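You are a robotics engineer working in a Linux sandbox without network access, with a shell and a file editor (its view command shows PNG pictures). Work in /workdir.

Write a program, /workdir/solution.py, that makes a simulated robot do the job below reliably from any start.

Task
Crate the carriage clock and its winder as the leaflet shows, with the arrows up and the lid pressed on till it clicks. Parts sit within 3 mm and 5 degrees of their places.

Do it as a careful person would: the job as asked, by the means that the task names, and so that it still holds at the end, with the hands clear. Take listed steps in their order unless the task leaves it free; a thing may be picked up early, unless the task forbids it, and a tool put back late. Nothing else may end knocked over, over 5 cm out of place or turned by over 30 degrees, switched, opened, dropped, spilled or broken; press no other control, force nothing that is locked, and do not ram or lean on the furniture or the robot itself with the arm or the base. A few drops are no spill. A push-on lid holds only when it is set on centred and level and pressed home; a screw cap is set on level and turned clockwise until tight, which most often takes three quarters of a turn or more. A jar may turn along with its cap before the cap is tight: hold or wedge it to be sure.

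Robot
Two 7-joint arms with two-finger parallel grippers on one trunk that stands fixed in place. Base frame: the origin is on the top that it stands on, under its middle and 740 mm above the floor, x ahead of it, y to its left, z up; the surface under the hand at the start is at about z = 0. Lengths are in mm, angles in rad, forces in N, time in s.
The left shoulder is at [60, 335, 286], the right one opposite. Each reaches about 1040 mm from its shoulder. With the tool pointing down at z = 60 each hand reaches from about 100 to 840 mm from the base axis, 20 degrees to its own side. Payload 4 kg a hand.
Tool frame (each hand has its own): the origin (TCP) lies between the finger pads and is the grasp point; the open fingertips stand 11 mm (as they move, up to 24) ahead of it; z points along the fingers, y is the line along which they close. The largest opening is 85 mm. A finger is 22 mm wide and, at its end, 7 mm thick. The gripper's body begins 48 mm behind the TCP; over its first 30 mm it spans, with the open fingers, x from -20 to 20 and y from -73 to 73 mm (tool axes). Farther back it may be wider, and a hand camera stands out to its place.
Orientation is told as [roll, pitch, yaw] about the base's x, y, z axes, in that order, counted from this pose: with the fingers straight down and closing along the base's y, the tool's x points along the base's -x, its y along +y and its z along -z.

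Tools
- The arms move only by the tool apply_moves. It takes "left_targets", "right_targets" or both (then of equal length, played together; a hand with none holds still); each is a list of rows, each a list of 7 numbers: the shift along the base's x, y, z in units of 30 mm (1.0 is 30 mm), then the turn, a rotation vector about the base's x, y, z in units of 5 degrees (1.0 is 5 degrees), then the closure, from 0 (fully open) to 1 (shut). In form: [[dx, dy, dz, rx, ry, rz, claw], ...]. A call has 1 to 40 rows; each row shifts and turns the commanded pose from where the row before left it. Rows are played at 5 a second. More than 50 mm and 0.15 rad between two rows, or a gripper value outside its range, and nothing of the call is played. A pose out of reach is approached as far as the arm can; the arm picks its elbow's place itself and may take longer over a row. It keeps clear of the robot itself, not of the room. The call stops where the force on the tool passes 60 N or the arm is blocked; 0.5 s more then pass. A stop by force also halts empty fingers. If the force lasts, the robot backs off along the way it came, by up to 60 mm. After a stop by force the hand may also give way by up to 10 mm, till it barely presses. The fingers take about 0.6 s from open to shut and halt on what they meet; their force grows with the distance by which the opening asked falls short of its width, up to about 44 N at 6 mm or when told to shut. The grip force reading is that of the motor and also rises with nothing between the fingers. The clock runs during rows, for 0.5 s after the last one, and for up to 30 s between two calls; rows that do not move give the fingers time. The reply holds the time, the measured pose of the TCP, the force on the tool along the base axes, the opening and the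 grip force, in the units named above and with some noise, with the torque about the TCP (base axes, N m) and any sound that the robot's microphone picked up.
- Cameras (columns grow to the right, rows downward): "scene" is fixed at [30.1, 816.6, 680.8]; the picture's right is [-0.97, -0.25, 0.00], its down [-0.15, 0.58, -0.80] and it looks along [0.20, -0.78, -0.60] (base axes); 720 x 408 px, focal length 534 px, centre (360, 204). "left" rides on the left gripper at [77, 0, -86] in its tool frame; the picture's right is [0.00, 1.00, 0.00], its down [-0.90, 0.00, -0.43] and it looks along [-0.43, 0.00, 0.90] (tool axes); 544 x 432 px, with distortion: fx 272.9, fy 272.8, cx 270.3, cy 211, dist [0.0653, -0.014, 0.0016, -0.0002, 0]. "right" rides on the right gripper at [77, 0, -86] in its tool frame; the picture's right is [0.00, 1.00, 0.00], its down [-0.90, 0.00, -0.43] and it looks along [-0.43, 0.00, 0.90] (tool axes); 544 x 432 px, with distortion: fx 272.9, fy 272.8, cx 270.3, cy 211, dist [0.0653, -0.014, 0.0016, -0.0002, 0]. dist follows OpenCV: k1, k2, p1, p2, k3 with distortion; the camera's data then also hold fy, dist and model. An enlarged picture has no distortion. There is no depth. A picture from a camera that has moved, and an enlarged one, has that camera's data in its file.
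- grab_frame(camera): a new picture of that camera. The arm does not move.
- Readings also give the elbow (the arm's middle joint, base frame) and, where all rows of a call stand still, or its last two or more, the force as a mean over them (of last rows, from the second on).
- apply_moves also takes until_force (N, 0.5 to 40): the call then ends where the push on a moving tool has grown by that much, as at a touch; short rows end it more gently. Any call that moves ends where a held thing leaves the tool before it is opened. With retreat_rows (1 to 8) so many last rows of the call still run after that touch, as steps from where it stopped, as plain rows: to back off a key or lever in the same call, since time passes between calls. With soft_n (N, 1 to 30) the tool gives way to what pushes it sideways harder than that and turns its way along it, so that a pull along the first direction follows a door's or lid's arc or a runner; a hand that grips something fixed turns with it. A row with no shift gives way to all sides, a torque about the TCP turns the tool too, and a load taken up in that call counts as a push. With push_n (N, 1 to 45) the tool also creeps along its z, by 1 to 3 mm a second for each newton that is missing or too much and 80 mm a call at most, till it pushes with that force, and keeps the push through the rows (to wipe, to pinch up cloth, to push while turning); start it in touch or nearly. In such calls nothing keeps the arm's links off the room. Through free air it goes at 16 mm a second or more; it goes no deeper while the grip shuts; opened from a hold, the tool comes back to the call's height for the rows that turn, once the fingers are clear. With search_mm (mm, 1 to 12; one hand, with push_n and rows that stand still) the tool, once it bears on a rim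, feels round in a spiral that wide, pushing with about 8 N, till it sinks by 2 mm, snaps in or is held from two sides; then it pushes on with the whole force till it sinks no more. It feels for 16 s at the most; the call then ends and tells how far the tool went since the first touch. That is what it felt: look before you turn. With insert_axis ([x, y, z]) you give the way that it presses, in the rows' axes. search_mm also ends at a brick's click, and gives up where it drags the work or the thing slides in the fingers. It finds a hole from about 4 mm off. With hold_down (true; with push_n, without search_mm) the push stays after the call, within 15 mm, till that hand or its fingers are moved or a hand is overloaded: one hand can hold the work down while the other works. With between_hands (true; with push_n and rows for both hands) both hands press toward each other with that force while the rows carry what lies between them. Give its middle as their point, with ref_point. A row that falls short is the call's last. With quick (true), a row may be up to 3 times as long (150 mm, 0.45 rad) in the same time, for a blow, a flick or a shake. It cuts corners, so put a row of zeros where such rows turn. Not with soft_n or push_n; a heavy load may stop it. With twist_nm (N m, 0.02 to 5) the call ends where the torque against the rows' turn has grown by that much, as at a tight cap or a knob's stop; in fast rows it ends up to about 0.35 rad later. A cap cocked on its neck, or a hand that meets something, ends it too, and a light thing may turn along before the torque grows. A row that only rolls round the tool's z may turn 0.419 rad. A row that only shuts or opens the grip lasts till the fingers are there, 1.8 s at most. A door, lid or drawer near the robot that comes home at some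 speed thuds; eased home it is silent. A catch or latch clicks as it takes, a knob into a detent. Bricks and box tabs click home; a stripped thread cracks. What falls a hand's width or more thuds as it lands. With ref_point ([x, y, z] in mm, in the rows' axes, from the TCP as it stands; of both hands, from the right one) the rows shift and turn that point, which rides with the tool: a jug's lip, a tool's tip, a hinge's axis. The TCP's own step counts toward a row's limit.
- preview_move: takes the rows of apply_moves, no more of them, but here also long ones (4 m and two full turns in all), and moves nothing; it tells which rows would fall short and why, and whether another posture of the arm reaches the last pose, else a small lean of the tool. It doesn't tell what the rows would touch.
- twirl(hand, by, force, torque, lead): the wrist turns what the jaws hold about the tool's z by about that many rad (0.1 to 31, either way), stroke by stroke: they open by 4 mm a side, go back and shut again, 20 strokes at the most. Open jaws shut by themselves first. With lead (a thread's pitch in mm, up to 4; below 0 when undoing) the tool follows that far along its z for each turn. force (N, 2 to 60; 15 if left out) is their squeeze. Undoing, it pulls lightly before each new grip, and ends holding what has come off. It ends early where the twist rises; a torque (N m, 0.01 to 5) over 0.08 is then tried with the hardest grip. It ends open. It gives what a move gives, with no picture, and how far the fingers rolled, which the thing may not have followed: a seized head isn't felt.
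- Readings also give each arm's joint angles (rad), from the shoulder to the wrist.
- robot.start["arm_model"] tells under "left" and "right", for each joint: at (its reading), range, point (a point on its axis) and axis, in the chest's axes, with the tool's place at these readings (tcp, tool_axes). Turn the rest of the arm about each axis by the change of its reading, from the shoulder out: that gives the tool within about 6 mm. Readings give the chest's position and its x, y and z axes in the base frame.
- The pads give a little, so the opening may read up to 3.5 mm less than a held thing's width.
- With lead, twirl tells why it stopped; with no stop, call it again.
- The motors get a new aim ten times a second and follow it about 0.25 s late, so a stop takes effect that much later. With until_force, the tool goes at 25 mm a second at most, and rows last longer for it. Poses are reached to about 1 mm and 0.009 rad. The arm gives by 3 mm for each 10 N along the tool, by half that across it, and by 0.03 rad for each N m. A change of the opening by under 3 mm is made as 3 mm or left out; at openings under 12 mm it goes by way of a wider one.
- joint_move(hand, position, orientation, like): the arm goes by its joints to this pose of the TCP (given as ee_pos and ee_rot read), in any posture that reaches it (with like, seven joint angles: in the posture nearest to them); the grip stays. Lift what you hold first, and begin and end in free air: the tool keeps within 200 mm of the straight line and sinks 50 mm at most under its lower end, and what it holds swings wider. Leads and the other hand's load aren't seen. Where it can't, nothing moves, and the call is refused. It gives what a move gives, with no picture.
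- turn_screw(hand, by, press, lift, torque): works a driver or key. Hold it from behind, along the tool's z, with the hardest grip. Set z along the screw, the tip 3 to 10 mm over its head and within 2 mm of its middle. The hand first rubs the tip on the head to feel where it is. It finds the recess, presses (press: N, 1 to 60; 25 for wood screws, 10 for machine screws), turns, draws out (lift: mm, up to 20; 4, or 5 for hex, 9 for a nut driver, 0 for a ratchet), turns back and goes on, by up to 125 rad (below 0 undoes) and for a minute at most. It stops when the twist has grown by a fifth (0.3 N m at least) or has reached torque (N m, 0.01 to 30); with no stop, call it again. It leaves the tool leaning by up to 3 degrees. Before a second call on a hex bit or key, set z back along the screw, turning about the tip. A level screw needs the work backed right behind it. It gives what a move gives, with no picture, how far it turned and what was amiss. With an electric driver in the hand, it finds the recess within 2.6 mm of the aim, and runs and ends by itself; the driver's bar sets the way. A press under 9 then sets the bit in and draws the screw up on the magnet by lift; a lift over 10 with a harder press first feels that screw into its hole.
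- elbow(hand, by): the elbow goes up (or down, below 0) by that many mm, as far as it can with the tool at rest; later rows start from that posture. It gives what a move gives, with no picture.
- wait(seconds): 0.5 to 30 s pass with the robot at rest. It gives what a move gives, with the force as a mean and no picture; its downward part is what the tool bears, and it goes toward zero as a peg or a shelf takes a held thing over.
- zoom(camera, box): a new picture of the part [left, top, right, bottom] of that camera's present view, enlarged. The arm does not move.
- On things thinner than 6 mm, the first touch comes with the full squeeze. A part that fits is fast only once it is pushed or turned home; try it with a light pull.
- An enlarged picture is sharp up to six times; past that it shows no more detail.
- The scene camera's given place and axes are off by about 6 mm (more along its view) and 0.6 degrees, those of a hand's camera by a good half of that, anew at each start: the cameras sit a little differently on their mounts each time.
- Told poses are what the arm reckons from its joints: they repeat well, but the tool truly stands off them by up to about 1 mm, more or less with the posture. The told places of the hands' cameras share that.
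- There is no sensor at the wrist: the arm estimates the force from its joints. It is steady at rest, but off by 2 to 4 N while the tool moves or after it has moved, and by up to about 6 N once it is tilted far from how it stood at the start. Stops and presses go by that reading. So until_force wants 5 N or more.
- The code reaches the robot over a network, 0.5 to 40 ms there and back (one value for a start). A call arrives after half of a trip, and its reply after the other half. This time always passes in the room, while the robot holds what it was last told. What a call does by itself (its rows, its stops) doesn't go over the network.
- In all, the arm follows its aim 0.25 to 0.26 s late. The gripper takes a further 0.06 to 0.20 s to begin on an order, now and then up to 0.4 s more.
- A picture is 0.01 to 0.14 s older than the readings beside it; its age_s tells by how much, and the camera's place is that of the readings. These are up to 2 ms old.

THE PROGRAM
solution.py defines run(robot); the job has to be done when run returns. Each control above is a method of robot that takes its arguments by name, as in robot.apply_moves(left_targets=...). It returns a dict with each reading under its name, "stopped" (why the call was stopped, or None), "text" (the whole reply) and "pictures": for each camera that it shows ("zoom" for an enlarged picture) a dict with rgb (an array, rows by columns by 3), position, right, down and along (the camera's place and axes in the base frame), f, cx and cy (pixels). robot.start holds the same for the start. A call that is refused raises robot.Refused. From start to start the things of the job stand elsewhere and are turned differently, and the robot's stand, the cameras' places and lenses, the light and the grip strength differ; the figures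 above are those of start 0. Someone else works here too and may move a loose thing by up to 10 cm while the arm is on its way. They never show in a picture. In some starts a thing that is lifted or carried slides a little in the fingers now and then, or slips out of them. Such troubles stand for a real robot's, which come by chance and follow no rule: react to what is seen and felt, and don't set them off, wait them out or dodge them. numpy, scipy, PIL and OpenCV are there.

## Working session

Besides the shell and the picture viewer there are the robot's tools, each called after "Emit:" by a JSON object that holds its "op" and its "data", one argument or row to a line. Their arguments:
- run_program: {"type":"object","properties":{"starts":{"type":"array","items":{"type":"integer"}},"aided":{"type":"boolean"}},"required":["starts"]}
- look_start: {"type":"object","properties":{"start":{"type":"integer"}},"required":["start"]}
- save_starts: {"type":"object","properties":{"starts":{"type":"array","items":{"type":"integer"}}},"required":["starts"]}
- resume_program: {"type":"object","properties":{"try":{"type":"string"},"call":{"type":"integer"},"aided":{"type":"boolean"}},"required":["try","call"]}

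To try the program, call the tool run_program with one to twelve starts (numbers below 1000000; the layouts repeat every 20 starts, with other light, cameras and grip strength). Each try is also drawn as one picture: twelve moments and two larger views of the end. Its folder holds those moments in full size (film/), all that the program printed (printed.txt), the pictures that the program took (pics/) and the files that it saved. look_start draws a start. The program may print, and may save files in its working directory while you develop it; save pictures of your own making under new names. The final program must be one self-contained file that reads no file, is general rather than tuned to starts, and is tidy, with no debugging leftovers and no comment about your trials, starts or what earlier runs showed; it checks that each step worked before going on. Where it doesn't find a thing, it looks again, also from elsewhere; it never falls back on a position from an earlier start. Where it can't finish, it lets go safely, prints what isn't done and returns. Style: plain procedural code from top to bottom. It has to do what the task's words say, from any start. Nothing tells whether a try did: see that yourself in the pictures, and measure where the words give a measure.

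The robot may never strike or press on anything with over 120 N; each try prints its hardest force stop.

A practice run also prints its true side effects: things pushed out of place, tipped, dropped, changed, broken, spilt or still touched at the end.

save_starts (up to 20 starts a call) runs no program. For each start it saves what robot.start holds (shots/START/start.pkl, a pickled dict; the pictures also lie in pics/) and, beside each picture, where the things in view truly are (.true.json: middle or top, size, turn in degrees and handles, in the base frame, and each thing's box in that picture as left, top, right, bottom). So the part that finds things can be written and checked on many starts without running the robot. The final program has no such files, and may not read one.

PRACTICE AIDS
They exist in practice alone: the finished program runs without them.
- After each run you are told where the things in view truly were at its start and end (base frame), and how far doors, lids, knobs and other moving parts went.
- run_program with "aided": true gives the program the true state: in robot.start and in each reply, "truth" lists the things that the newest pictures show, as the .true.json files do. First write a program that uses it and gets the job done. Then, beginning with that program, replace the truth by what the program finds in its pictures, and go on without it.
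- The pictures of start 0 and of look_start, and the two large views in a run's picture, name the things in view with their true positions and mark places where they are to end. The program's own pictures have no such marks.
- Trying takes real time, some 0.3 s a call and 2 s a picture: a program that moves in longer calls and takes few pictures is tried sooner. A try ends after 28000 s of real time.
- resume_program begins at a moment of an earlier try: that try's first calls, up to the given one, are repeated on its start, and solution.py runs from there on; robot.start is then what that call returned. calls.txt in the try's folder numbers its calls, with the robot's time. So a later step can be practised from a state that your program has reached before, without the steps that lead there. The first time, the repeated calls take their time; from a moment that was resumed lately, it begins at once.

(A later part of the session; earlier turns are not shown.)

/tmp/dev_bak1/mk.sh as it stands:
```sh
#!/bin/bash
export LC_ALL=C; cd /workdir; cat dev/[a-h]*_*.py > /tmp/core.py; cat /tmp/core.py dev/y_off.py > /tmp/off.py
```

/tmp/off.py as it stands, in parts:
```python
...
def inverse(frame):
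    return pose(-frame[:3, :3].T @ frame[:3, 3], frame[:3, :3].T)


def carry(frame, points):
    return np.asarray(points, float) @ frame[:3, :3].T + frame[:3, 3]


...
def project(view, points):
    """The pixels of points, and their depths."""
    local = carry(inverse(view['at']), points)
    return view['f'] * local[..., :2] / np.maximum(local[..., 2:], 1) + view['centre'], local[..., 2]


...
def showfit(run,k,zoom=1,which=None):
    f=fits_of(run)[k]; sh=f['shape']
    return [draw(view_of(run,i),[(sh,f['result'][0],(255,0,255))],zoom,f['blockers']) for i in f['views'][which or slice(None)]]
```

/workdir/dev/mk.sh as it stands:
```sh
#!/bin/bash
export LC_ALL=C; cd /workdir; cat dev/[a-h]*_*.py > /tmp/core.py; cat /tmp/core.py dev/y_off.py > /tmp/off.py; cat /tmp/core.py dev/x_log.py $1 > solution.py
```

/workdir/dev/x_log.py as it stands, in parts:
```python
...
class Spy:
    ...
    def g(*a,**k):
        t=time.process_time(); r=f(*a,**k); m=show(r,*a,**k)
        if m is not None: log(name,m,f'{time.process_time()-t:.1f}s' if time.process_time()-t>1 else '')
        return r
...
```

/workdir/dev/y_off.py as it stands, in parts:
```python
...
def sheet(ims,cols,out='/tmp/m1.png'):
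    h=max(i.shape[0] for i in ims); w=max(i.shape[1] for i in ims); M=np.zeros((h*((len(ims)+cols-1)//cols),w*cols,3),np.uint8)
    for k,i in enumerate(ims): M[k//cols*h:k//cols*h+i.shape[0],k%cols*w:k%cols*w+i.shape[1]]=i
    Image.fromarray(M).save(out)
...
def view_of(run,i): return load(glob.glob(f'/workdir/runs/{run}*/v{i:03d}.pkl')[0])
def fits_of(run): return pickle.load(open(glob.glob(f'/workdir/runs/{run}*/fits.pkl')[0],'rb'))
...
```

View /workdir/runs/018_start40/film.png

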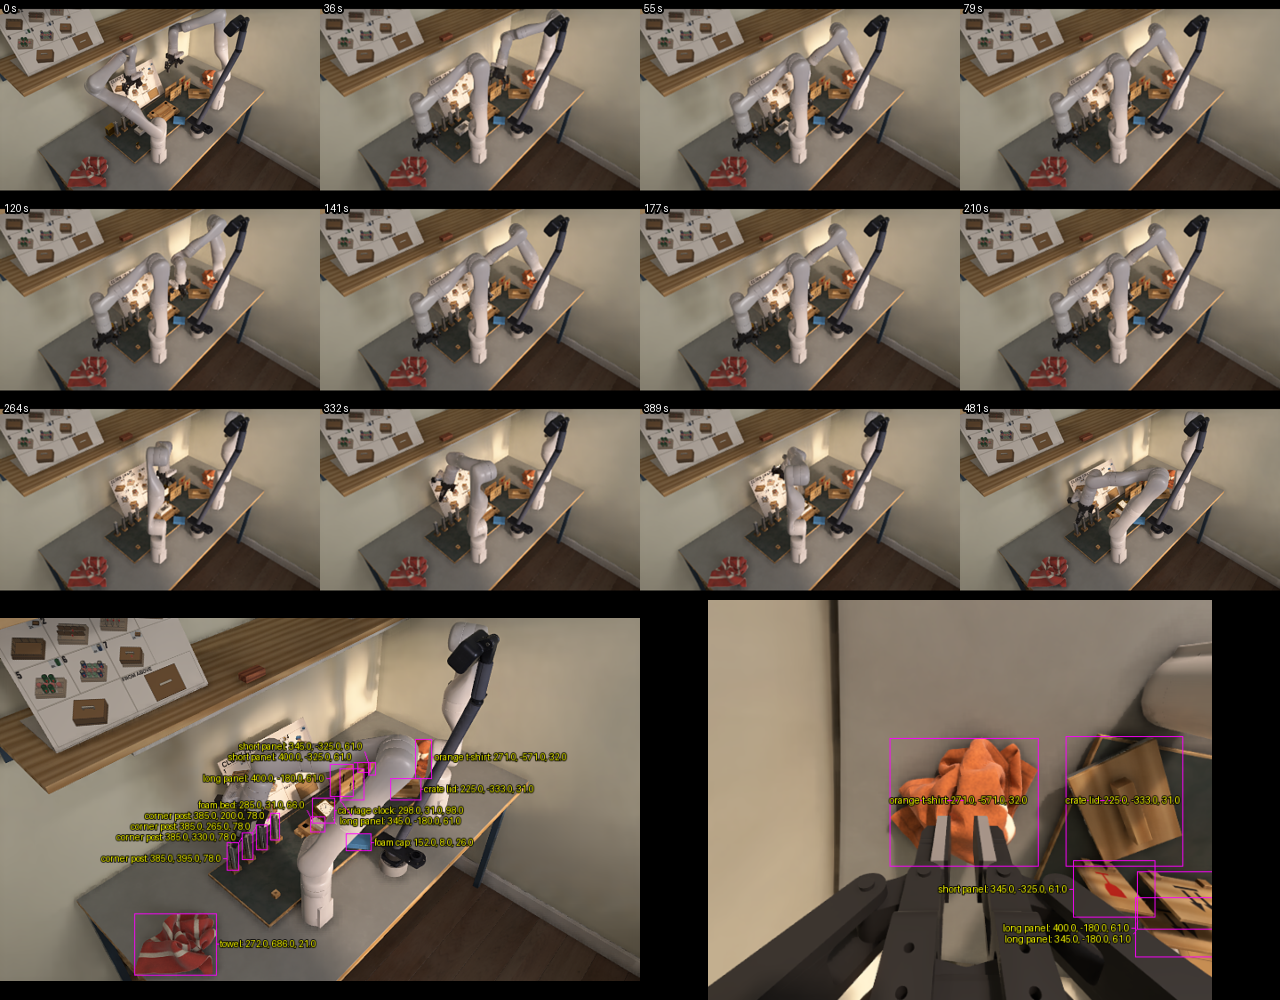

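```bash
cd /workdir; cat dev/y_off.py; cat > /tmp/s1.py <<'E'
exec(open('/tmp/off.py').read())
sheet([view_of('018_start40',i)['rgb'] for i in (42,46,48,49,50,51)])
E
python /tmp/s1.py
```

```text
# offline helpers
import pickle,glob,json,time,sys
from PIL import Image
np.set_printoptions(precision=2,suppress=True,linewidth=170)
NONE=np.zeros((0,15))
def load(f,opening=None):
    q=pickle.load(open(f,'rb'))
    if 'at' in q: 
        v=dict(q); v['rgb']=(cv2.imdecode(q['rgb'],1) if q['rgb'].ndim==1 else q['rgb']).astype(np.float32); return v
    v=dict(q); v.update(rgb=q['rgb'].astype(np.float32),at=pose(q['position'],np.c_[q['right'],q['down'],q['along']]),centre=np.array([q['cx'],q['cy']]))
    v['hand']=moved(q['tool'][None],gripper(opening))[0] if opening is not None else NONE
    return v
def draw(v,items,zoom=2,blockers=NONE,gain=1.):
    im=cv2.resize(np.clip(v['rgb']*gain,0,255).astype(np.uint8),None,fx=zoom,fy=zoom,interpolation=cv2.INTER_CUBIC)
    for sh,fr,col in items:
        p,_=seen_edges(v,sh,fr,np.vstack([blockers,v['hand']]))
        for u in project(v,p)[0]: cv2.circle(im,tuple(int(round(c*8)) for c in (u+.5)*zoom-.5),10,col,-1,cv2.LINE_AA,3)
    return im
def sheet(ims,cols,out='/tmp/m1.png'):
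    h=max(i.shape[0] for i in ims); w=max(i.shape[1] for i in ims); M=np.zeros((h*((len(ims)+cols-1)//cols),w*cols,3),np.uint8)
    for k,i in enumerate(ims): M[k//cols*h:k//cols*h+i.shape[0],k%cols*w:k%cols*w+i.shape[1]]=i
    Image.fromarray(M).save(out)
def brief(T): return np.r_[T[:3,3],Rotation.from_matrix(T[:3,:3]).as_euler('xyz',degrees=True)].round(2)
def truths(s):
    T=[]
    for c in ('scene','left','right'): T+=json.load(open(f'/workdir/shots/{s%20}/pics/000_{c}.true.json'))['things']
    return {t['name']:t for t in T}
def view_of(run,i): return load(glob.glob(f'/workdir/runs/{run}*/v{i:03d}.pkl')[0])
def fits_of(run): return pickle.load(open(glob.glob(f'/workdir/runs/{run}*/fits.pkl')[0],'rb'))
def restore(v):
    state.clear(); state.update(v['state'])
def showfit(run,k,zoom=1,which=None):
    f=fits_of(run)[k]; sh=f['shape']
    return [draw(view_of(run,i),[(sh,f['result'][0],(255,0,255))],zoom,f['blockers']) for i in f['views'][which or slice(None)]]Traceback (most recent call last):
  File "/tmp/s1.py", line 2, in <module>
    sheet([view_of('018_start40',i)['rgb'] for i in (42,46,48,49,50,51)])
    ~~~~~^^^^^^^^^^^^^^^^^^^^^^^^^^^^^^^^^^^^^^^^^^^^^^^^^^^^^^^^^^^^^^^^
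TypeError: sheet() missing 1 required positional argument: 'cols'
```

View /tmp/m1.png

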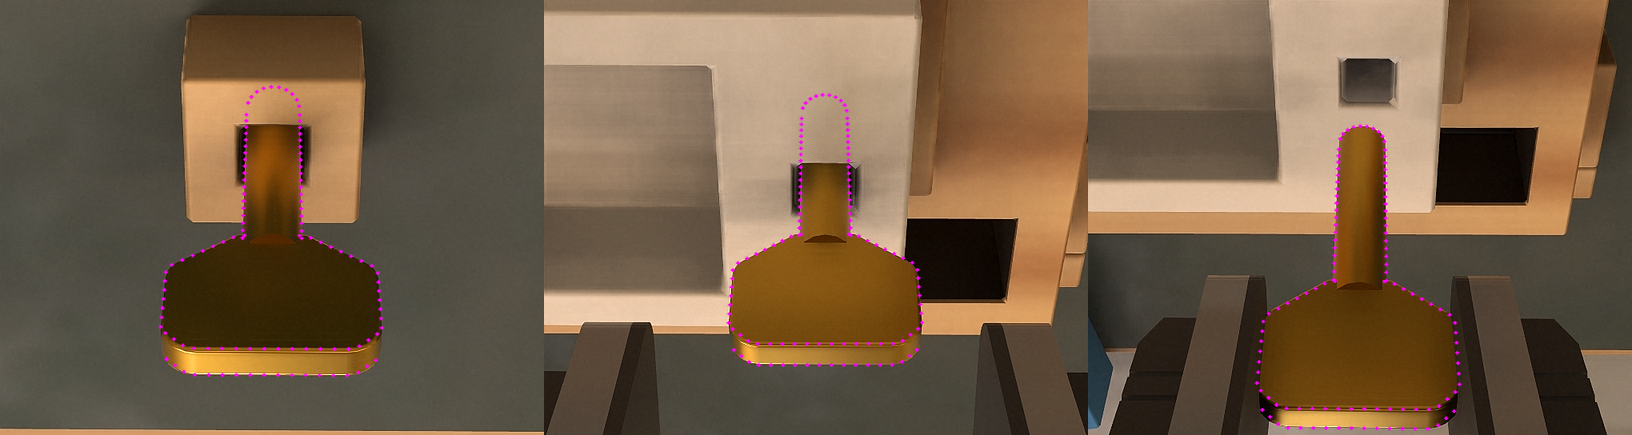

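```bash
cd /workdir; cat > dev/vs <<'E'
#!/usr/bin/env python3
# vs RUN cols id id ... (fK = fit K first view)
import sys
exec(open('/tmp/off.py').read())
run,cols=sys.argv[1],int(sys.argv[2]); ims=[]
for a in sys.argv[3:]:
    if a[0]=='f': ims+=showfit(run,int(a[1:]),1,slice(0,1))
    elif a[0]=='F': ims+=showfit(run,int(a[1:]),1)
    else: ims.append(np.clip(view_of(run,int(a))['rgb'],0,255).astype(np.uint8))
sheet(ims,cols)
E
chmod +x dev/vs; dev/vs 018_start40 3 f33 f38 f39 f40 50 51
```

```text
(no output)
```

View /tmp/m1.png

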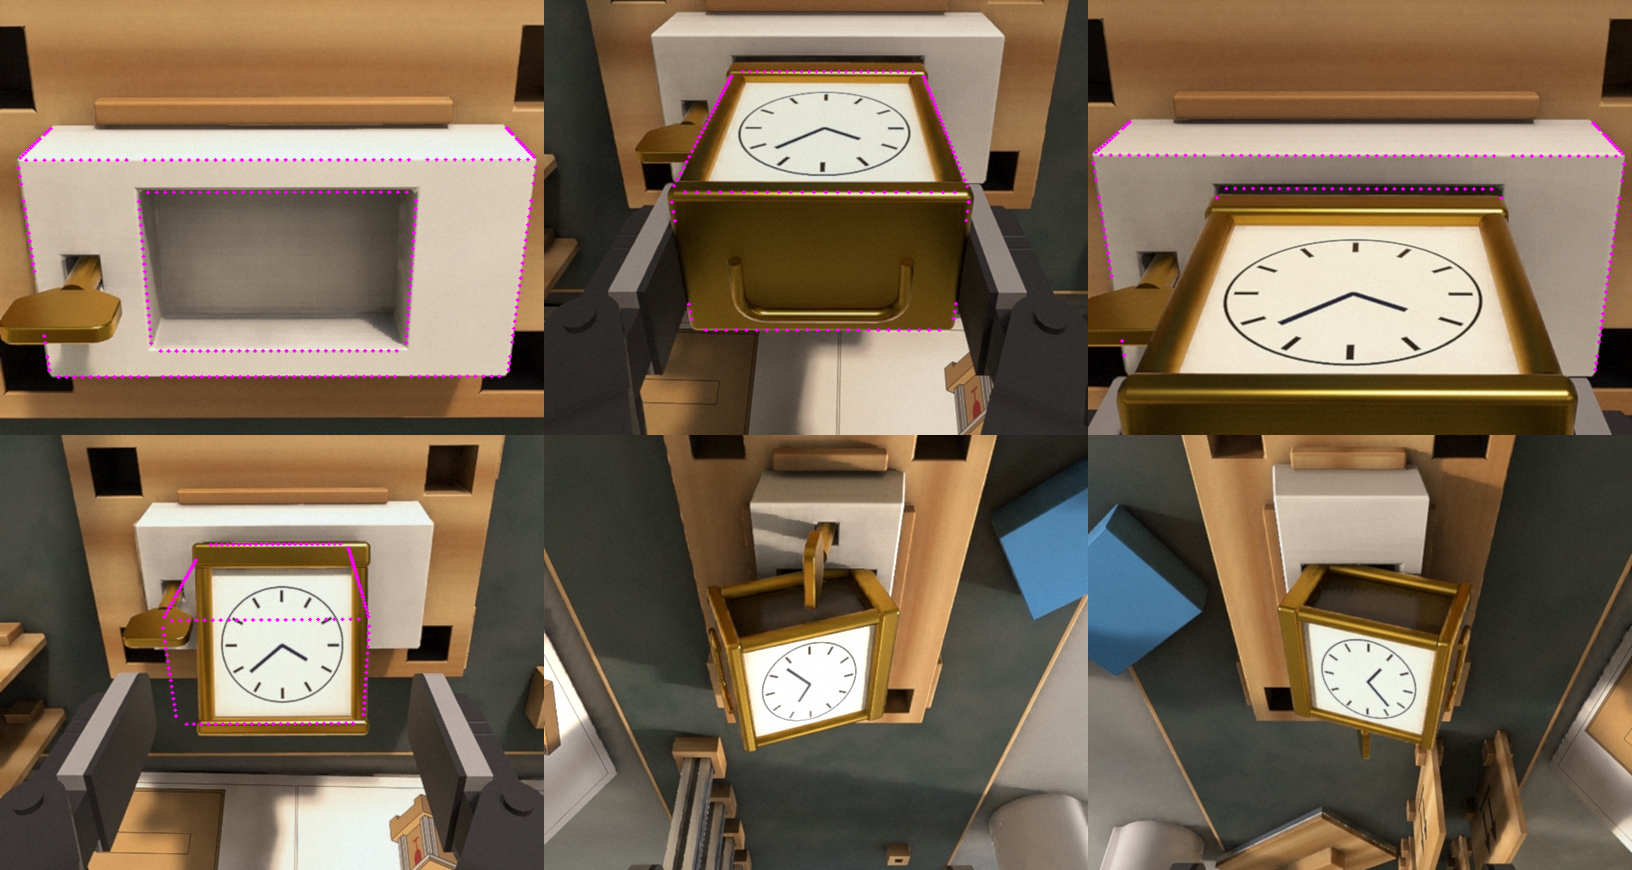

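```bash
cd /workdir; dev/lg 018_start42 "plan bed\|plan foam bed" 75 | cut -c1-170
```

```text
[26 42] plan foam bed n 40 final True left w 58 o 80.0 slant 0/0 goal [0 0 69 0 0 0.] 
[29 49] fit #3 see_site v[10] sup 0.99 n 197 d [1.67 0.1] [0.52 -1.57 -0.23 0.02 0.05 -0.08] 
[33 60] fit #4 refit v[11] sup 0.99 n 158 d [1.11 0.51] [-225 9.35 28.25 0.2 -0.09 -143.96] 
[42 72] pick -> False 
[42 72] move_part foam bed ==> lost 
[46 78] search (118, 58, 30) v[12, 13] 0.69 [-224.99 9.12 28.67 -0.17 -0.18 36.08] 
[46 78] fit #5 right_way_round v[12, 13] sup 1.00 n 286 d [0.09 0.01] [-224.98 9.18 28.6 0.19 0.18 -143.92] 
[46 78] inspect -> True 
[46 78] plan foam bed n 40 final True left w 58 o 80.0 slant 0/0 goal [0 0 69 0 0 0.] 
[49 90] fit #6 see_site v[14] sup 0.95 n 197 d [1.65 0.18] [0.33 -1.57 -0.38 0 0.08 -0.16] 
[53 102] fit #7 refit v[15] sup 0.99 n 156 d [0.61 0.22] [-224.59 9.29 28.24 0.2 -0.01 -144.02] 
[62 113] pick -> False 
[62 113] move_part foam bed ==> lost 
[66 118] search (118, 58, 30) v[16, 17] 0.69 [-224.94 9.16 28.7 -0.09 -0.07 36.25] 
[66 118] fit #8 right_way_round v[16, 17] sup 1.00 n 286 d [0.09 0.03] [-224.92 9.24 28.68 0.14 0.02 -143.75] 
[66 118] inspect -> True 
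[66 118] plan foam bed n 40 final True left w 58 o 80.0 slant 0/0 goal [0 0 69 0 0 0.] 
[69 131] fit #9 see_site v[18] sup 0.99 n 197 d [1.75 0.19] [0.7 -1.58 -0.31 0.01 0.06 -0.18] 
[73 142] fit #10 refit v[19] sup 0.99 n 158 d [0.47 0.1] [-224.85 8.9 28.29 0.19 -0 -143.81] 
[82 154] pick -> False 
[82 154] move_part foam bed ==> lost 
[86 159] search (118, 58, 30) v[20, 21] 0.69 [-224.9 8.47 28.99 -0.1 -0.01 36.3] 
[86 159] fit #11 right_way_round v[20, 21] sup 1.00 n 286 d [0.09 0.03] [-224.87 8.54 28.98 0.18 -0.03 -143.7] 
[86 159] inspect -> True 
[86 159] plan foam bed n 42 final True left w 58 o 80.0 slant 0/0 goal [0 0 69 0 0 0.] 
[89 172] fit #12 see_site v[22] sup 0.95 n 197 d [1.9 0.14] [0.56 -1.79 -0.32 0 0.05 -0.13] 
[93 183] fit #13 refit v[23] sup 0.99 n 157 d [0.95 0.25] [-224.48 8.86 28.23 0.23 -0.15 -143.88] 
[99 192] pick -> True 
[100 192] fit #14 refit v[24] sup 0.94 n 126 d [0.63 0.43] [-224.34 8.38 72.43 0.19 0.3 -143.71] 
[100 192] see_load grip [-0.14 -0.11 15.37 179.9 -0.42 0.04] 
[103 202] fit #15 refit v[25] sup 1.00 n 128 d [4.37 0.51] [-0.08 -0.38 90.16 0.48 -0.51 -0.06] 
[103 202] see_load grip [-0.3 -0.02 19.73 -179.81 -0 0.03] 
[104 202] fit #16 see_site v[26, 25] sup 0.97 n 267 d [0.46 0.11] [0.47 -1.38 -0.14 0.01 0.06 -0.24] 
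[108 205] fit #17 refit v[27] sup 1.00 n 127 d [0.1 0.17] [0.5 -1.06 81.77 0.07 0.22 -0.05] 
[108 205] see_load grip [-0.29 -0.04 19.84 -179.64 -0.05 0.02] 
[109 205] fit #18 see_site v[28, 27] sup 1.00 n 309 d [0.58 0.08] [0.27 -1.69 -0.59 0.01 0.04 -0.16] 
[114 212] lower left 1.3 part [0.75 -1.3 70.66 -0.04 -0.24 -0.39] 
[115 214] lower left 0.5 part [1.05 -1 65.86 -0.04 -0.24 -0.39] 
[115 214] insert -> True 
[118 217] fit #19 refit v[29] sup 1.00 n 157 d [4.98 2.8] [0.75 -1.41 70.82 0.26 -3.02 -0.43] 
[118 217] move_part foam bed ==> placed 
[118 217] plan winder n 28 final True left w 24 o 46.0 slant 15/15 goal [47 0 89 0 0 0.] 
[122 222] fit #20 refit v[30] sup 0.93 n 88 d [2.25 1.08] [-344.36 -87.08 42.46 -1.07 -0 -0.1] 
[130 233] pick -> True 
[131 233] fit #21 refit v[31] sup 1.00 n 100 d [0.73 1.06] [-344.22 -87.6 88.2 -0.26 -0.63 -0.28] 
[131 233] see_load grip [5.26 0.21 33.24 -164.16 0.57 90.32] 
[134 237] fit #22 refit v[32] sup 1.00 n 100 d [0.37 0.21] [47.44 -0.11 128.44 0.22 0.02 0.19] 
[134 237] see_load grip [5.06 0.22 33.55 -163.96 0.54 90.24] 
[135 237] fit #23 see_site v[33, 32] sup 0.74 n 256 d [2.86 1.26] [0.18 -2.21 1.8 0.01 -0.03 -1.26] 
[138 239] fit #24 refit v[34] sup 1.00 n 100 d [0.3 0.42] [47.33 -3.55 117.13 0.56 -0.04 -1.16] 
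[138 239] see_load grip [4.92 0.2 33.81 -163.57 0.58 90.11] 
[139 239] fit #25 see_site v[35, 34] sup 0.84 n 269 d [0.97 0.15] [0.53 -2.12 2.7 -0.03 -0.1 -1.39] 
[144 246] lower left 0.6 part [47.38 -3.25 107.36 0.22 0.01 -1.29] 
[145 247] lower left -0.6 part [47.48 -3.35 95.16 0.22 0.01 -1.29] 
[146 249] lower left 2.7 part [47.95 -2.65 91.46 0.22 -0.1 -1.25] 
[146 249] insert -> True 
[149 252] fit #26 refit v[36] sup 0.96 n 71 d [1.92 3.78] [46.11 -2.79 92.02 1.2 -3.71 -1.77] 
[149 252] move_part winder ==> placed 
[155 263] search (62, 40, 72) v[37, 38] 0.45 [-301.02 148.27 50.28 -0.03 0.81 170.58] 1.7s
[155 263] fit #27 right_way_round v[37, 38] sup 0.89 n 117 d [0.52 0.24] [-300.95 147.85 49.96 0.16 -0.63 -9.48] 
[155 263] fit #28 right_way_round v[37] sup 0.66 n 81 d [0.66 0.11] [-303.61 149.08 50.85 -170.08 88 1.33] 
[155 263] fit #29 right_way_round v[38] sup 0.56 n 81 d [1.53 0.28] [-300.22 147.26 50.23 -11.53 -88.08 -177.2] 
[155 263] fit #30 right_way_round v[38] sup 0.58 n 51 d [1.5 0.47] [-300.51 149.63 50.39 9.13 88.03 1.12] 
[155 263] inspect -> True 2.2s
[155 263] plan clock n 2 final True left w 62 o 84.0 slant 15/15 goal [0 0 100 0 0 0.] 
[159 273] fit #31 see_site v[39] sup 0.76 n 330 d [3.01 1.61] [1.04 -2.47 1.37 -0.05 -0.09 -1.6] 
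[163 277] fit #32 refit v[40] sup 0.94 n 156 d [5.21 3.28] [-301.4 144.23 47 -3.19 -0.35 -9.67] 
[171 288] pick -> True 
[172 288] fit #33 refit v[41] sup 0.90 n 133 d [1.92 0.64] [-301.76 142.82 92.76 -3.25 -0.45 -9.52] 
[172 288] see_load grip [-3.43 0.15 34.02 -165.43 0.42 89.8] 
[176 295] fit #34 refit v[42] sup 0.81 n 132 d [2.4 1.58] [-0.17 0.5 141.77 1.53 0.33 0.07] 
[176 295] see_load grip [-3.12 -0.02 31.64 -163.86 0.26 89.9] 
[177 295] fit #35 see_site v[43, 42] sup 0.87 n 384 d [0.6 0.11] [1.55 -2.19 1.51 -0.01 -0.16 -1.68] 
[183 300] fit #36 refit v[44] sup 0.83 n 134 d [0.39 0.33] [1.09 -2.15 128.62 -0.36 -0.32 -1.94] 
[183 300] see_load grip [-2.98 -0.02 31.28 -164.03 0.03 90.06] 
```

```bash
cd /workdir; dev/lg 018_start42 "^\[33 " 14 1| cut -c1-200;  dev/lg 018_start42 "^\[110 " 14 1| cut -c1-200; dev/lg 018_start42 "^\[184 " 200 | grep -v "search\|right_way" | head -70 | cut -c1-150; dev/vs 018_start42 3 f19 f25 f26 f31 f35 f36
```

```text
[33 60] fit #4 refit v[11] sup 0.99 n 158 d [1.11 0.51] [-225 9.35 28.25 0.2 -0.09 -143.96] 
[34 62] apply l [-224.9 9.8 74.9] F [-0.1, 0.3, 1.3] o 80.4 
[35 63] apply l [-224.7 9.1 74.7] F [-0.7, 0.6, 0.6] o 80.4 
[36 64] apply l [-225.2 10.2 74.9] F [0.4, 0.9, 1.1] o 80.4 
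[37 65] apply l [-225 9.7 75.3] F [0.2, -0.7, 0.3] o 80.4 
[38 66] apply l [-224.7 9.5 75.1] F [0.5, -0.7, 1.9] o 80.4 
[39 68] apply l [-224.8 9.5 43.] F [-0.2, -0.6, 0.3] o 80.4 {'until_force': 12} 
[40 70] apply l [-224.8 9.6 43.8] F [0.3, -0.8, 1.4] o 48.0 
[41 71] apply l [-224.8 9.5 42.6] F [-0.2, -1.0, 0.5] o 66.0 
[42 72] apply l [-224.9 8.7 88.2] F [0.0, -0.8, -0.6] o 66.0 
[42 72] pick -> False 
[42 72] move_part foam bed ==> lost 
[43 74] joint l [-239.8 -5.2 204.2] F [-0.2, -1.4, 1.1] o 66.0 
[45 78] joint l [-107.1 40.9 156.2] F [-0.1, -0.4, 1.7] o 66.0 
[110 206] apply l [0.6 -2.3 97.8] F [-0.3, -1.1, 0.9] o 49.2 
[111 208] apply l [0.2 -1.6 96.4] F [-0.6, -0.1, 1.0] o 49.2 
[112 209] apply l [0.4 -1.3 96.9] F [-1.1, 1.0, 0.8] o 49.2 
[113 210] apply l [0.7 -1.2 97.4] F [-0.8, -0.4, 1.3] o 49.2 
[114 212] apply l [0.9 -1.2 90.5] F [-0.5, -0.6, 4.9] o 49.2 {'until_force': 8} 
[114 212] lower left 1.3 part [0.75 -1.3 70.66 -0.04 -0.24 -0.39] 
[115 214] apply l [1.2 -0.9 85.7] F [-1.2, 0.4, 7.0] o 49.2 {'until_force': 10} 
[115 214] lower left 0.5 part [1.05 -1 65.86 -0.04 -0.24 -0.39] 
[115 214] insert -> True 
[116 215] apply l [1.2 -1 85.7] F [-0.7, 0.2, 2.9] o 66.0 
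[117 217] apply l [0.7 -1.4 129.2] F [-0.5, 0.1, -0.4] o 66.0 
[118 217] fit #19 refit v[29] sup 1.00 n 157 d [4.98 2.8] [0.75 -1.41 70.82 0.26 -3.02 -0.43] 
[118 217] move_part foam bed ==> placed 
[118 217] plan winder n 28 final True left w 24 o 46.0 slant 15/15 goal [47 0 89 0 0 0.] 
[184 300] fit #37 see_site v[45, 44] sup 0.81 n 379 d [0.25 0.08] [1.6 -2.38 1.67 -0.03 -0.22 -1.72] 
[189 308] apply l [1.9 9.9 150.] F [-1.9, 1.1, 1.1] o 62.0 {'until_force': 8} STOP ["stopped in row 8 (left hand): the force on the tool changed by as
[189 308] lower left 4.0 part [1.77 -1.41 120.68 0.33 -0.54 -1.65] 
[191 308] fit #38 refit v[46] sup 0.83 n 133 d [0.22 0.12] [1.58 -2.14 128.58 0.08 -0.09 -1.71] 
[191 308] see_load grip [-2.88 -0.02 31.09 -164.11 -0.05 90.1] 
[192 308] fit #39 see_site v[47, 46] sup 0.79 n 379 d [0.69 0.17] [2.22 -2.42 1.37 -0.03 -0.26 -1.55] 
[197 315] lower left 3.1 part [2.56 -1.95 119.48 0.08 -0.37 -1.51] 
[199 316] fit #40 refit v[48] sup 0.81 n 133 d [0.03 0.18] [2.1 -2.84 127.18 0.03 0.01 -1.57] 
[199 316] see_load grip [-2.88 -0.05 31.08 -164.15 -0.18 90.22] 
[200 316] fit #41 see_site v[49, 48] sup 0.79 n 380 d [0.56 0.49] [2.75 -2.52 1.19 -0.06 -0.22 -1.07] 
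[205 323] lower left 3.0 part [3.34 -1.34 119.22 -0.14 -0.88 -1.09] 
[207 324] fit #42 refit v[50] sup 0.84 n 133 d [0.09 0.08] [2.95 -2.15 126.28 -0.21 -0.6 -1.09] 
[207 324] see_load grip [-2.91 -0.07 31.15 -164.11 -0.12 90.2] 
[208 324] fit #43 see_site v[51, 50] sup 0.81 n 383 d [0.56 0.23] [3.29 -2.59 1.09 -0.13 -0.24 -0.84] 
[213 331] lower left 2.4 part [3 -1.23 118.53 0.02 -0.82 -0.92] 
[215 332] fit #44 refit v[52] sup 0.85 n 132 d [0.05 0.06] [2.61 -2.61 126.01 -0.06 -0.4 -0.89] 
[215 332] see_load grip [-2.93 -0.07 31.2 -164.08 -0.17 90.23] 
[216 332] fit #45 see_site v[53, 52] sup 0.85 n 383 d [0.33 0.24] [3.46 -2.87 1.14 -0.22 -0.23 -0.62] 
[221 339] apply l [2.6 9.7 149.8] F [-1.5, -0.1, 1.0] o 62.0 {'until_force': 8} STOP ["stopped in row 9 (left hand): the force on the tool changed by 
[221 339] lower left 4.5 part [2.68 -1.77 120.63 -0.18 -0.4 -0.54] 
[223 340] fit #46 refit v[54] sup 0.85 n 133 d [0.19 0.17] [1.57 -2.55 127.31 -0.17 -0.23 -0.4] 
[223 340] see_load grip [-3 -0.08 31.38 -163.95 -0.09 90.15] 
[224 340] fit #47 see_site v[55, 54] sup 0.88 n 384 d [0.46 0.16] [3.59 -2.74 1.56 -0.26 -0.25 -0.46] 
[229 347] lower left -0.3 part [3.19 -2.99 116.3 -0.62 -0.45 -0.85] 
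[230 348] lower left 2.7 part [2.74 -4.15 108.23 -0.74 -0.73 -0.76] 
[231 350] apply l [2.8 7.7 136.4] F [-4.3, 0.0, 0.5] o 62.0 {'until_force': 10} STOP ["stopped in row 7 (left hand): the force on the tool changed by 
[231 350] lower left 8.7 part [3.01 -4.31 107.25 -0.85 -0.89 -0.83] 
[233 351] fit #48 refit v[56] sup 0.82 n 133 d [0.32 0.19] [2.72 -2.22 129.29 -0.47 -0.47 -0.65] 
[233 351] see_load grip [-2.89 -0.09 31.08 -164.14 -0.06 90.14] 
[234 351] fit #49 see_site v[57, 56] sup 0.79 n 382 d [0.86 0.55] [4.3 -2.52 1.99 -0.32 -0.41 -0.98] 
[237 356] apply l [3.7 9.8 150.1] F [-2.3, -0.6, 1.0] o 62.0 {'until_force': 8} STOP ["stopped in row 8 (left hand): the force on the tool changed by 
[237 356] lower left 4.1 part [3.8 -1.66 121.07 -0.36 -0.86 -1.23] 
[239 357] fit #50 refit v[58] sup 0.83 n 133 d [0.06 0.09] [3.5 -2.36 129.27 -0.48 -0.41 -0.63] 
[239 357] see_load grip [-2.89 -0.04 31.11 -164.09 -0 90.09] 
[240 357] fit #51 see_site v[59, 58] sup 0.80 n 384 d [0.36 0.23] [4.44 -2.23 1.83 -0.35 -0.5 -1.19] 
[245 364] lower left 2.8 part [5.36 -1.08 119.64 -0.31 -1.07 -1.53] 
[247 365] fit #52 refit v[60] sup 0.84 n 133 d [0.04 0.07] [5.32 -1.24 127.29 -0.17 -0.93 -1.41] 
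[247 365] see_load grip [-2.9 -0.01 31.14 -164.07 0.04 90.05] 
[248 365] fit #53 see_site v[61, 60] sup 0.80 n 389 d [1.2 0.11] [5.57 -2.11 1.43 -0.37 -0.6 -1.24] 
[253 372] lower left 1.8 part [6.23 -0.08 118.25 -0.46 -0.82 -1.03] 
[254 373] apply l [6.2 12.1 143.3] F [-0.8, 1.2, 4.1] o 62.0 {'until_force': 12} STOP ["stopped in row 4 (left hand): the force on the tool changed by
[254 373] lower left 8.7 part [6.43 0.78 114.15 0.06 -0.93 -0.84] 
[255 376] apply l [6.3 12.6 143.5] F [1.5, -0.7, 6.0] o 62.0 {'until_force': 10} STOP ["stopped in row 9 (left hand): the force on the tool changed by
[255 376] lower left 15.9 part [6.57 1.37 114.31 0.23 -0.88 -0.51] 
[257 376] fit #54 refit v[62] sup 0.67 n 132 d [0.9 3.15] [5.4 -0.46 126.59 2.55 -0.6 -1.27] 
[257 376] fit #55 refit v[62] sup 0.86 n 131 d [5.08 10.5] [5.49 -1.14 121.39 9.9 -0.89 -0.89] 
[257 376] see_load grip [-1.27 0.2 35.95 -153.59 0.67 90.09] 
[258 376] fit #56 see_site v[63, 62] sup 0.82 n 318 d [2.5 0.31] [7.93 -2.92 1.44 -0.46 -0.64 -0.95] 
[264 385] apply l [7 17 152.8] F [0.5, -0.2, 0.4] o 62.0 {'until_force': 8} STOP ["stopped in row 8 (left hand): the force on the tool changed by as m
[264 385] lower left 4.9 part [6.88 -0.48 121.36 -0.64 -0.74 -0.89] 
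[266 386] fit #57 refit v[64] sup 0.89 n 130 d [0.15 0.4] [6.48 -0.71 128.29 -0.36 -0.42 -1.26] 
[266 386] see_load grip [-1.24 0.11 35.84 -153.49 0.4 90.37] 
[267 386] fit #58 see_site v[65, 64] sup 0.82 n 392 d [0.76 0.12] [8.06 -3.57 1.8 -0.45 -0.74 -1.01] 
[272 393] apply l [6.3 15.9 152.5] F [-1.6, 1.1, 1.6] o 62.0 {'until_force': 8} STOP ["stopped in row 9 (left hand): the force on the tool changed by 
[272 393] lower left 4.3 part [6.34 -1.42 121.09 -0.36 -0.99 -1.09] 
[274 394] fit #59 refit v[66] sup 0.86 n 130 d [0.09 0.22] [5.38 -1.96 128.02 -0.39 -0.61 -1.22] 
[274 394] see_load grip [-1.17 0.09 35.79 -153.47 0.24 90.53] 
[275 394] fit #60 see_site v[67, 66] sup 0.82 n 395 d [0.31 0.11] [8.34 -3.44 1.83 -0.44 -0.83 -0.94] 
[277 397] lower left 0.6 part [5.75 -2.46 117.42 -0.39 -0.66 -0.73] 
[278 398] lower left -0.9 part [6.45 -2.56 104.92 -0.39 -0.66 -0.73] 
[279 400] lower left 3.2 part [6.02 -2.46 101.98 -0.56 -1.17 -0.76] 
[279 400] insert -> True 1.5s
[282 404] fit #61 refit v[68] sup 0.91 n 118 d [2.17 2.02] [5.53 -4.4 101.13 0.74 -2.71 -0.95] 
[282 404] move_part clock ==> again 2.3s
[282 404] plan clock n 114 final True left w 40 o 62.0 slant 3/0 goal [0 0 100 0 0 0.] 
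[286 410] fit #62 see_site v[69] sup 0.81 n 123 d [3.04 0.27] [2.6 0.01 1.58 -0.01 -0.07 0.26] 
[289 412] fit #63 refit v[70] sup 0.92 n 114 d [5.76 0.72] [3.16 0.44 99.1 0.84 -2.18 -0.48] 
[295 421] pick -> True 
[296 421] fit #64 refit v[71] sup 0.94 n 135 d [1.58 1.64] [3.13 -0.13 145.17 0.43 -3.68 -1.44] 
[296 421] see_load grip [-0.47 -0.15 33.55 179.48 1.4 0.69] 
```

View /tmp/m1.png

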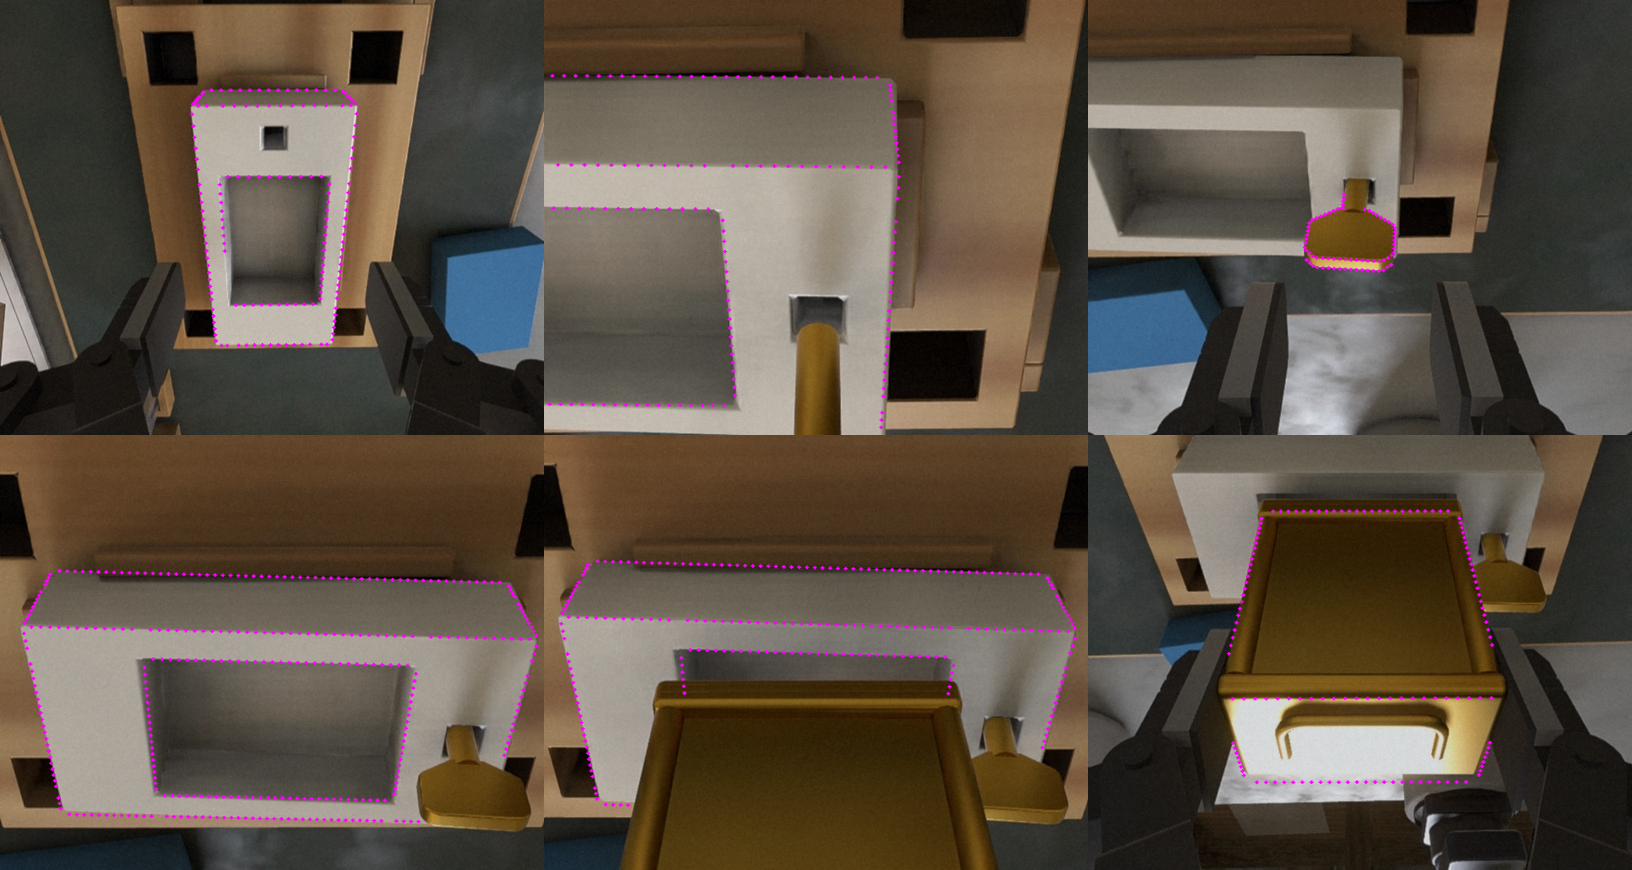

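```bash
cd /workdir; cat dev/x_exp2.py dev/x_util.py dev/ortho.py; sed -n 180,186p runs/018_start40/calls.txt | cut -c1-200
```

```text
def rep(tag,h,r):
    d=difference(state[h]['aim'],state[h]['at'])
    extra=[l[:150] for l in r['text'].split('\n') if not l.startswith(('left_','right_','chest','t:','left joints','right joints'))]
    print(tag,r['t'],d[0].round(1),(d[1]*1000).round(),state[h]['joints'].round(2),posture(h,state[h]['at'][None])[0][0].round(2),r[h+'_elbow'],extra,round(time.time()-state['t0'],1))
def run(robot):
    truth_init(robot); state['t0']=time.time()
    for h in HANDS:
        line(robot,h,pose((-100,0,0))@state[h]['aim']); straighten(robot,h,park_pose(h))
    h='left'
    A=upright((346,306,200),306); B=upright((335,80,200),90)
    def reset(T):
        straighten(robot,h,T); rep('jm',h,note(robot.wait(seconds=0.5)))
    reset(A)
    rep('combined',h,play(robot,h,leg(h,A,B)))
    rep('elbow',h,note(robot.elbow(hand=h,by=300.)))
    rep('back',h,play(robot,h,leg(h,B,A)))
    rep('elbow',h,note(robot.elbow(hand=h,by=300.)))
    reset(A)
    A2=upright((346,306,200),90)
    rep('roll',h,play(robot,h,between(A,A2,45,0.4,-1)))
    rep('shift',h,play(robot,h,leg(h,A2,B)))
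    rep('shift',h,play(robot,h,leg(h,B,upright((335,-150,200),90))))
    rep('roll',h,play(robot,h,between(state[h]['aim'],upright((335,-150,200),250),45,0.4)))
    rep('shift',h,play(robot,h,leg(h,state[h]['aim'],upright((400,450,200),250))))
    reset(B)
    rep('slow',h,play(robot,h,between(B,upright((335,180,200),90),3.17,0.1)))
    rep('slow',h,play(robot,h,between(state[h]['aim'],B,45,0.1)))
    rep('slowrot',h,play(robot,h,between(B,upright((335,80,200),170),45,0.0377)))
    rep('slowrot',h,play(robot,h,between(state[h]['aim'],B,45,0.14)))
    for k in range(6):
        d=difference(state[h]['at'],B); print('   off',d[0].round(1),(d[1]*1000).round())
        T=state[h]['aim'].copy(); T[:3,3]+=d[0]; T[:3,:3]=turn(d[1])@T[:3,:3]
        rep('fix',h,play(robot,h,[T]))

import pickle, time
from PIL import Image
def say(tag,h,r):
    extra=[l[:160] for l in r['text'].split('\n') if not l.startswith(('stopped in row','left_','right_','chest','t:','left joints','right joints','stops so far'))]
    print(tag,'STOP'*bool(r['stopped']),r['t'],r[h+'_ee_pos'],r[h+'_contact_force'],r[h+'_opening'],r[h+'_finger_force'],extra)
def keep(v,name,**kw):
    q=dict(v,**kw); q['rgb']=cv2.imencode('.png',v['rgb'].astype(np.uint8))[1].ravel(); pickle.dump(q,open(name+'.pkl','wb')); return v
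TN={'foam bed':'foam bed','clock':'carriage clock','foam cap':'foam cap','lid':'crate lid','winder':'clock winder'}
def brief(T): return np.r_[T[:3,3],Rotation.from_matrix(T[:3,:3]).as_euler('xyz',degrees=True)].round(2).tolist()
import pickle,numpy as np,cv2
def load(f): return pickle.load(open(f,'rb'))
def proj(p,X):
    d=X-p['position']; z=d@p['along']
    return p['cx']+p['f']*(d@p['right'])/z, p['cy']+p['f']*(d@p['down'])/z
def back(p,u,v,z):
    d=p['along']+p['right']*(u-p['cx'])/p['f']+p['down']*(v-p['cy'])/p['f']
    return p['position']+d*(z-p['position'][2])/d[2]
def prof(p,a,b,w=(0,0,0),n=None,thr=3,res=0.05):
    a=np.array(a,float);b=np.array(b,float);L=np.linalg.norm(b-a);s=np.arange(0,L,res)
    acc=0
    for k in np.linspace(-1,1,9):
        X=a+np.outer(s/L,b-a)+k*np.array(w); u,v=proj(p,X)
        acc=acc+cv2.remap(p['rgb'].astype(np.float32),u[None].astype(np.float32),v[None].astype(np.float32),cv2.INTER_CUBIC)[0]/9
    from scipy.ndimage import gaussian_filter1d as g
    from scipy.signal import find_peaks
    d=g(acc,0.12/res,axis=0,order=1)/res; m=np.linalg.norm(d,axis=1)
    pk,_=find_peaks(m,height=thr,prominence=thr)
    i=np.argmax(abs(b-a))
    return [(round(float((a+(b-a)*s[k]/L)[i]),2),int(np.sign(d[k].sum())*m[k])) for k in pk]
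180 255.6 s zoom
181 260.3 s joint_move
182 263.7 s joint_move
183 265.3 s joint_move
184 265.3 s zoom
185 265.4 s zoom
186 266.4 s apply_moves
```

```bash
cd /workdir; cat >> dev/y_off.py <<'E'
def prof(v,frame,a,b,w=(0,0,0),thr=4,res=0.05):
    from scipy.ndimage import gaussian_filter1d as g
    from scipy.signal import find_peaks
    a=np.array(a,float);b=np.array(b,float);L=np.linalg.norm(b-a);s=np.arange(0,L,res); acc=0
    for k in np.linspace(-1,1,15):
        u=project(v,carry(frame,a+np.outer(s/L,b-a)+k*np.array(w)))[0]
        acc=acc+cv2.remap(v['rgb'],u[None].astype(np.float32),None,cv2.INTER_CUBIC)[0]/15
    d=g(acc,0.12/res,axis=0,order=1)/res; m=np.linalg.norm(d,axis=1)
    pk,_=find_peaks(m,height=thr,prominence=thr); i=np.argmax(abs(b-a))
    return [(round(float((a+(b-a)*s[k]/L)[i]),2),int(np.sign(d[k].sum())*m[k])) for k in pk]
def ortho(v,frame,o,u,w,U,W,res=8,gain=1.,tick=5):
    a,b=np.meshgrid(np.arange(U[0],U[1],1/res),np.arange(W[1],W[0],-1/res))
    P=np.array(o,float)+a[...,None]*np.array(u)+b[...,None]*np.array(w)
    im=np.clip(gain*cv2.remap(v['rgb'],project(v,carry(frame,P))[0].astype(np.float32),None,cv2.INTER_CUBIC),0,255).astype(np.uint8)
    for x in range(int(np.ceil(U[0]/tick))*tick,int(U[1]),tick):
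        for y in range(int(np.ceil(W[0]/tick))*tick,int(W[1]),tick):
            cv2.circle(im,(int((x-U[0])*res),int((W[1]-y)*res)),2 if x%(2*tick)==0 and y%(2*tick)==0 else 1,(0,255,255) if x*y else (255,0,0),-1)
    return im
E
bash dev/mk.sh; cat > /tmp/s1.py <<'E'
exec(open('/tmp/off.py').read())
ims=[]
for run in ('018_start42','018_start40','018_start49'):
    F=fits_of(run)
    for k,f in enumerate(F):
        if f['who']=='see_site' or k<3:
            print(run,k,f['who'],f['views'])
        if f['who']=='see_site':
            v=view_of(run,f['views'][0]); S=f['result'][0]
            print(' eye',carry(inverse(S),v['at'][:3,3]))
            for nm,a,b,w in (('+x',(54,0,60),(70,0,60),(0,8,0)),('-x',(-54,0,60),(-70,0,60),(0,8,0)),('+y',(0,24,60),(0,40,60),(15,0,0)),('-y',(0,-24,60),(0,-40,60),(15,0,0))):
                print('  ',nm,prof(v,S,a,b,w,6))
            ims.append(ortho(v,S,(0,0,60),X,Y,(-80,80),(-45,45),5))
            break
sheet(ims,2)
E
python /tmp/s1.py
```

```text
018_start42 0 find_crate [4]
018_start42 1 find_leaflet [5, 6, 7]
018_start42 2 right_way_round [8, 9]
018_start42 3 see_site [10]
 eye [ 78.8    2.56 197.63]
   +x [(55.55, -9), (58.05, -11), (59.35, -14), (59.95, 29), (61.05, 28), (65.65, -84), (67.45, 27), (69.5, 18)]
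   -x [(-54.4, -27), (-56.95, 13), (-59.75, 83), (-60.2, 79), (-65.15, -18)]
   +y [(24.3, -15), (28.45, -16), (29.1, 67), (30.1, 77), (30.85, -81), (35.45, -91)]
   -y [(-27.5, -15), (-28.7, -21), (-30.65, 94), (-34.4, -14), (-35.1, 97), (-35.8, -138), (-38.4, 9)]
018_start40 0 find_crate [4]
018_start40 1 find_leaflet [5, 6, 7, 8]
018_start40 2 right_way_round [9, 10]
018_start40 3 see_site [11]
 eye [-75.53  -1.26 199.43]
   +x [(55.0, -69), (55.9, 30), (56.95, 14), (57.9, 14), (59.35, 55), (61.4, 28), (65.15, -24), (69.1, 10)]
   -x [(-54.2, -8), (-57.4, -133), (-58.7, -27), (-59.55, -32), (-60.25, 204), (-64.65, -24), (-65.35, 29), (-65.9, -165), (-66.35, 85), (-66.85, -14), (-67.75, 17), (-68.55, 14)]
   +y [(24.75, -13), (28.35, -20), (29.1, 115), (30.1, 65), (30.95, -120), (33.9, -7), (35.5, -163), (39.7, 9)]
   -y [(-27.1, -18), (-28.85, 32), (-30.6, 165), (-34.35, -19), (-35.1, 149), (-35.75, -182), (-38.65, 10)]
018_start49 0 find_crate [4]
018_start49 1 find_leaflet [5, 6]
018_start49 2 right_way_round [7, 8]
018_start49 3 see_site [9]
 eye [-86.67  -3.47 190.64]
   +x [(54.15, -30), (55.0, 15), (56.6, 12), (57.5, 17), (59.45, 50), (61.35, 19), (65.3, -31), (66.5, 8), (67.5, 52), (68.2, -335), (68.9, 49)]
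   -x [(-58.0, -39), (-59.6, -25), (-60.15, 181), (-64.8, -23), (-65.95, -85), (-67.0, 23), (-67.6, 18), (-69.35, 12)]
   +y [(28.2, -18), (28.9, 84), (30.1, 60), (30.9, -73), (35.4, -94), (39.25, 6)]
   -y [(-26.85, -13), (-29.05, -20), (-30.65, 86), (-34.4, -14), (-35.1, 101), (-35.75, -140), (-38.45, 9)]
```

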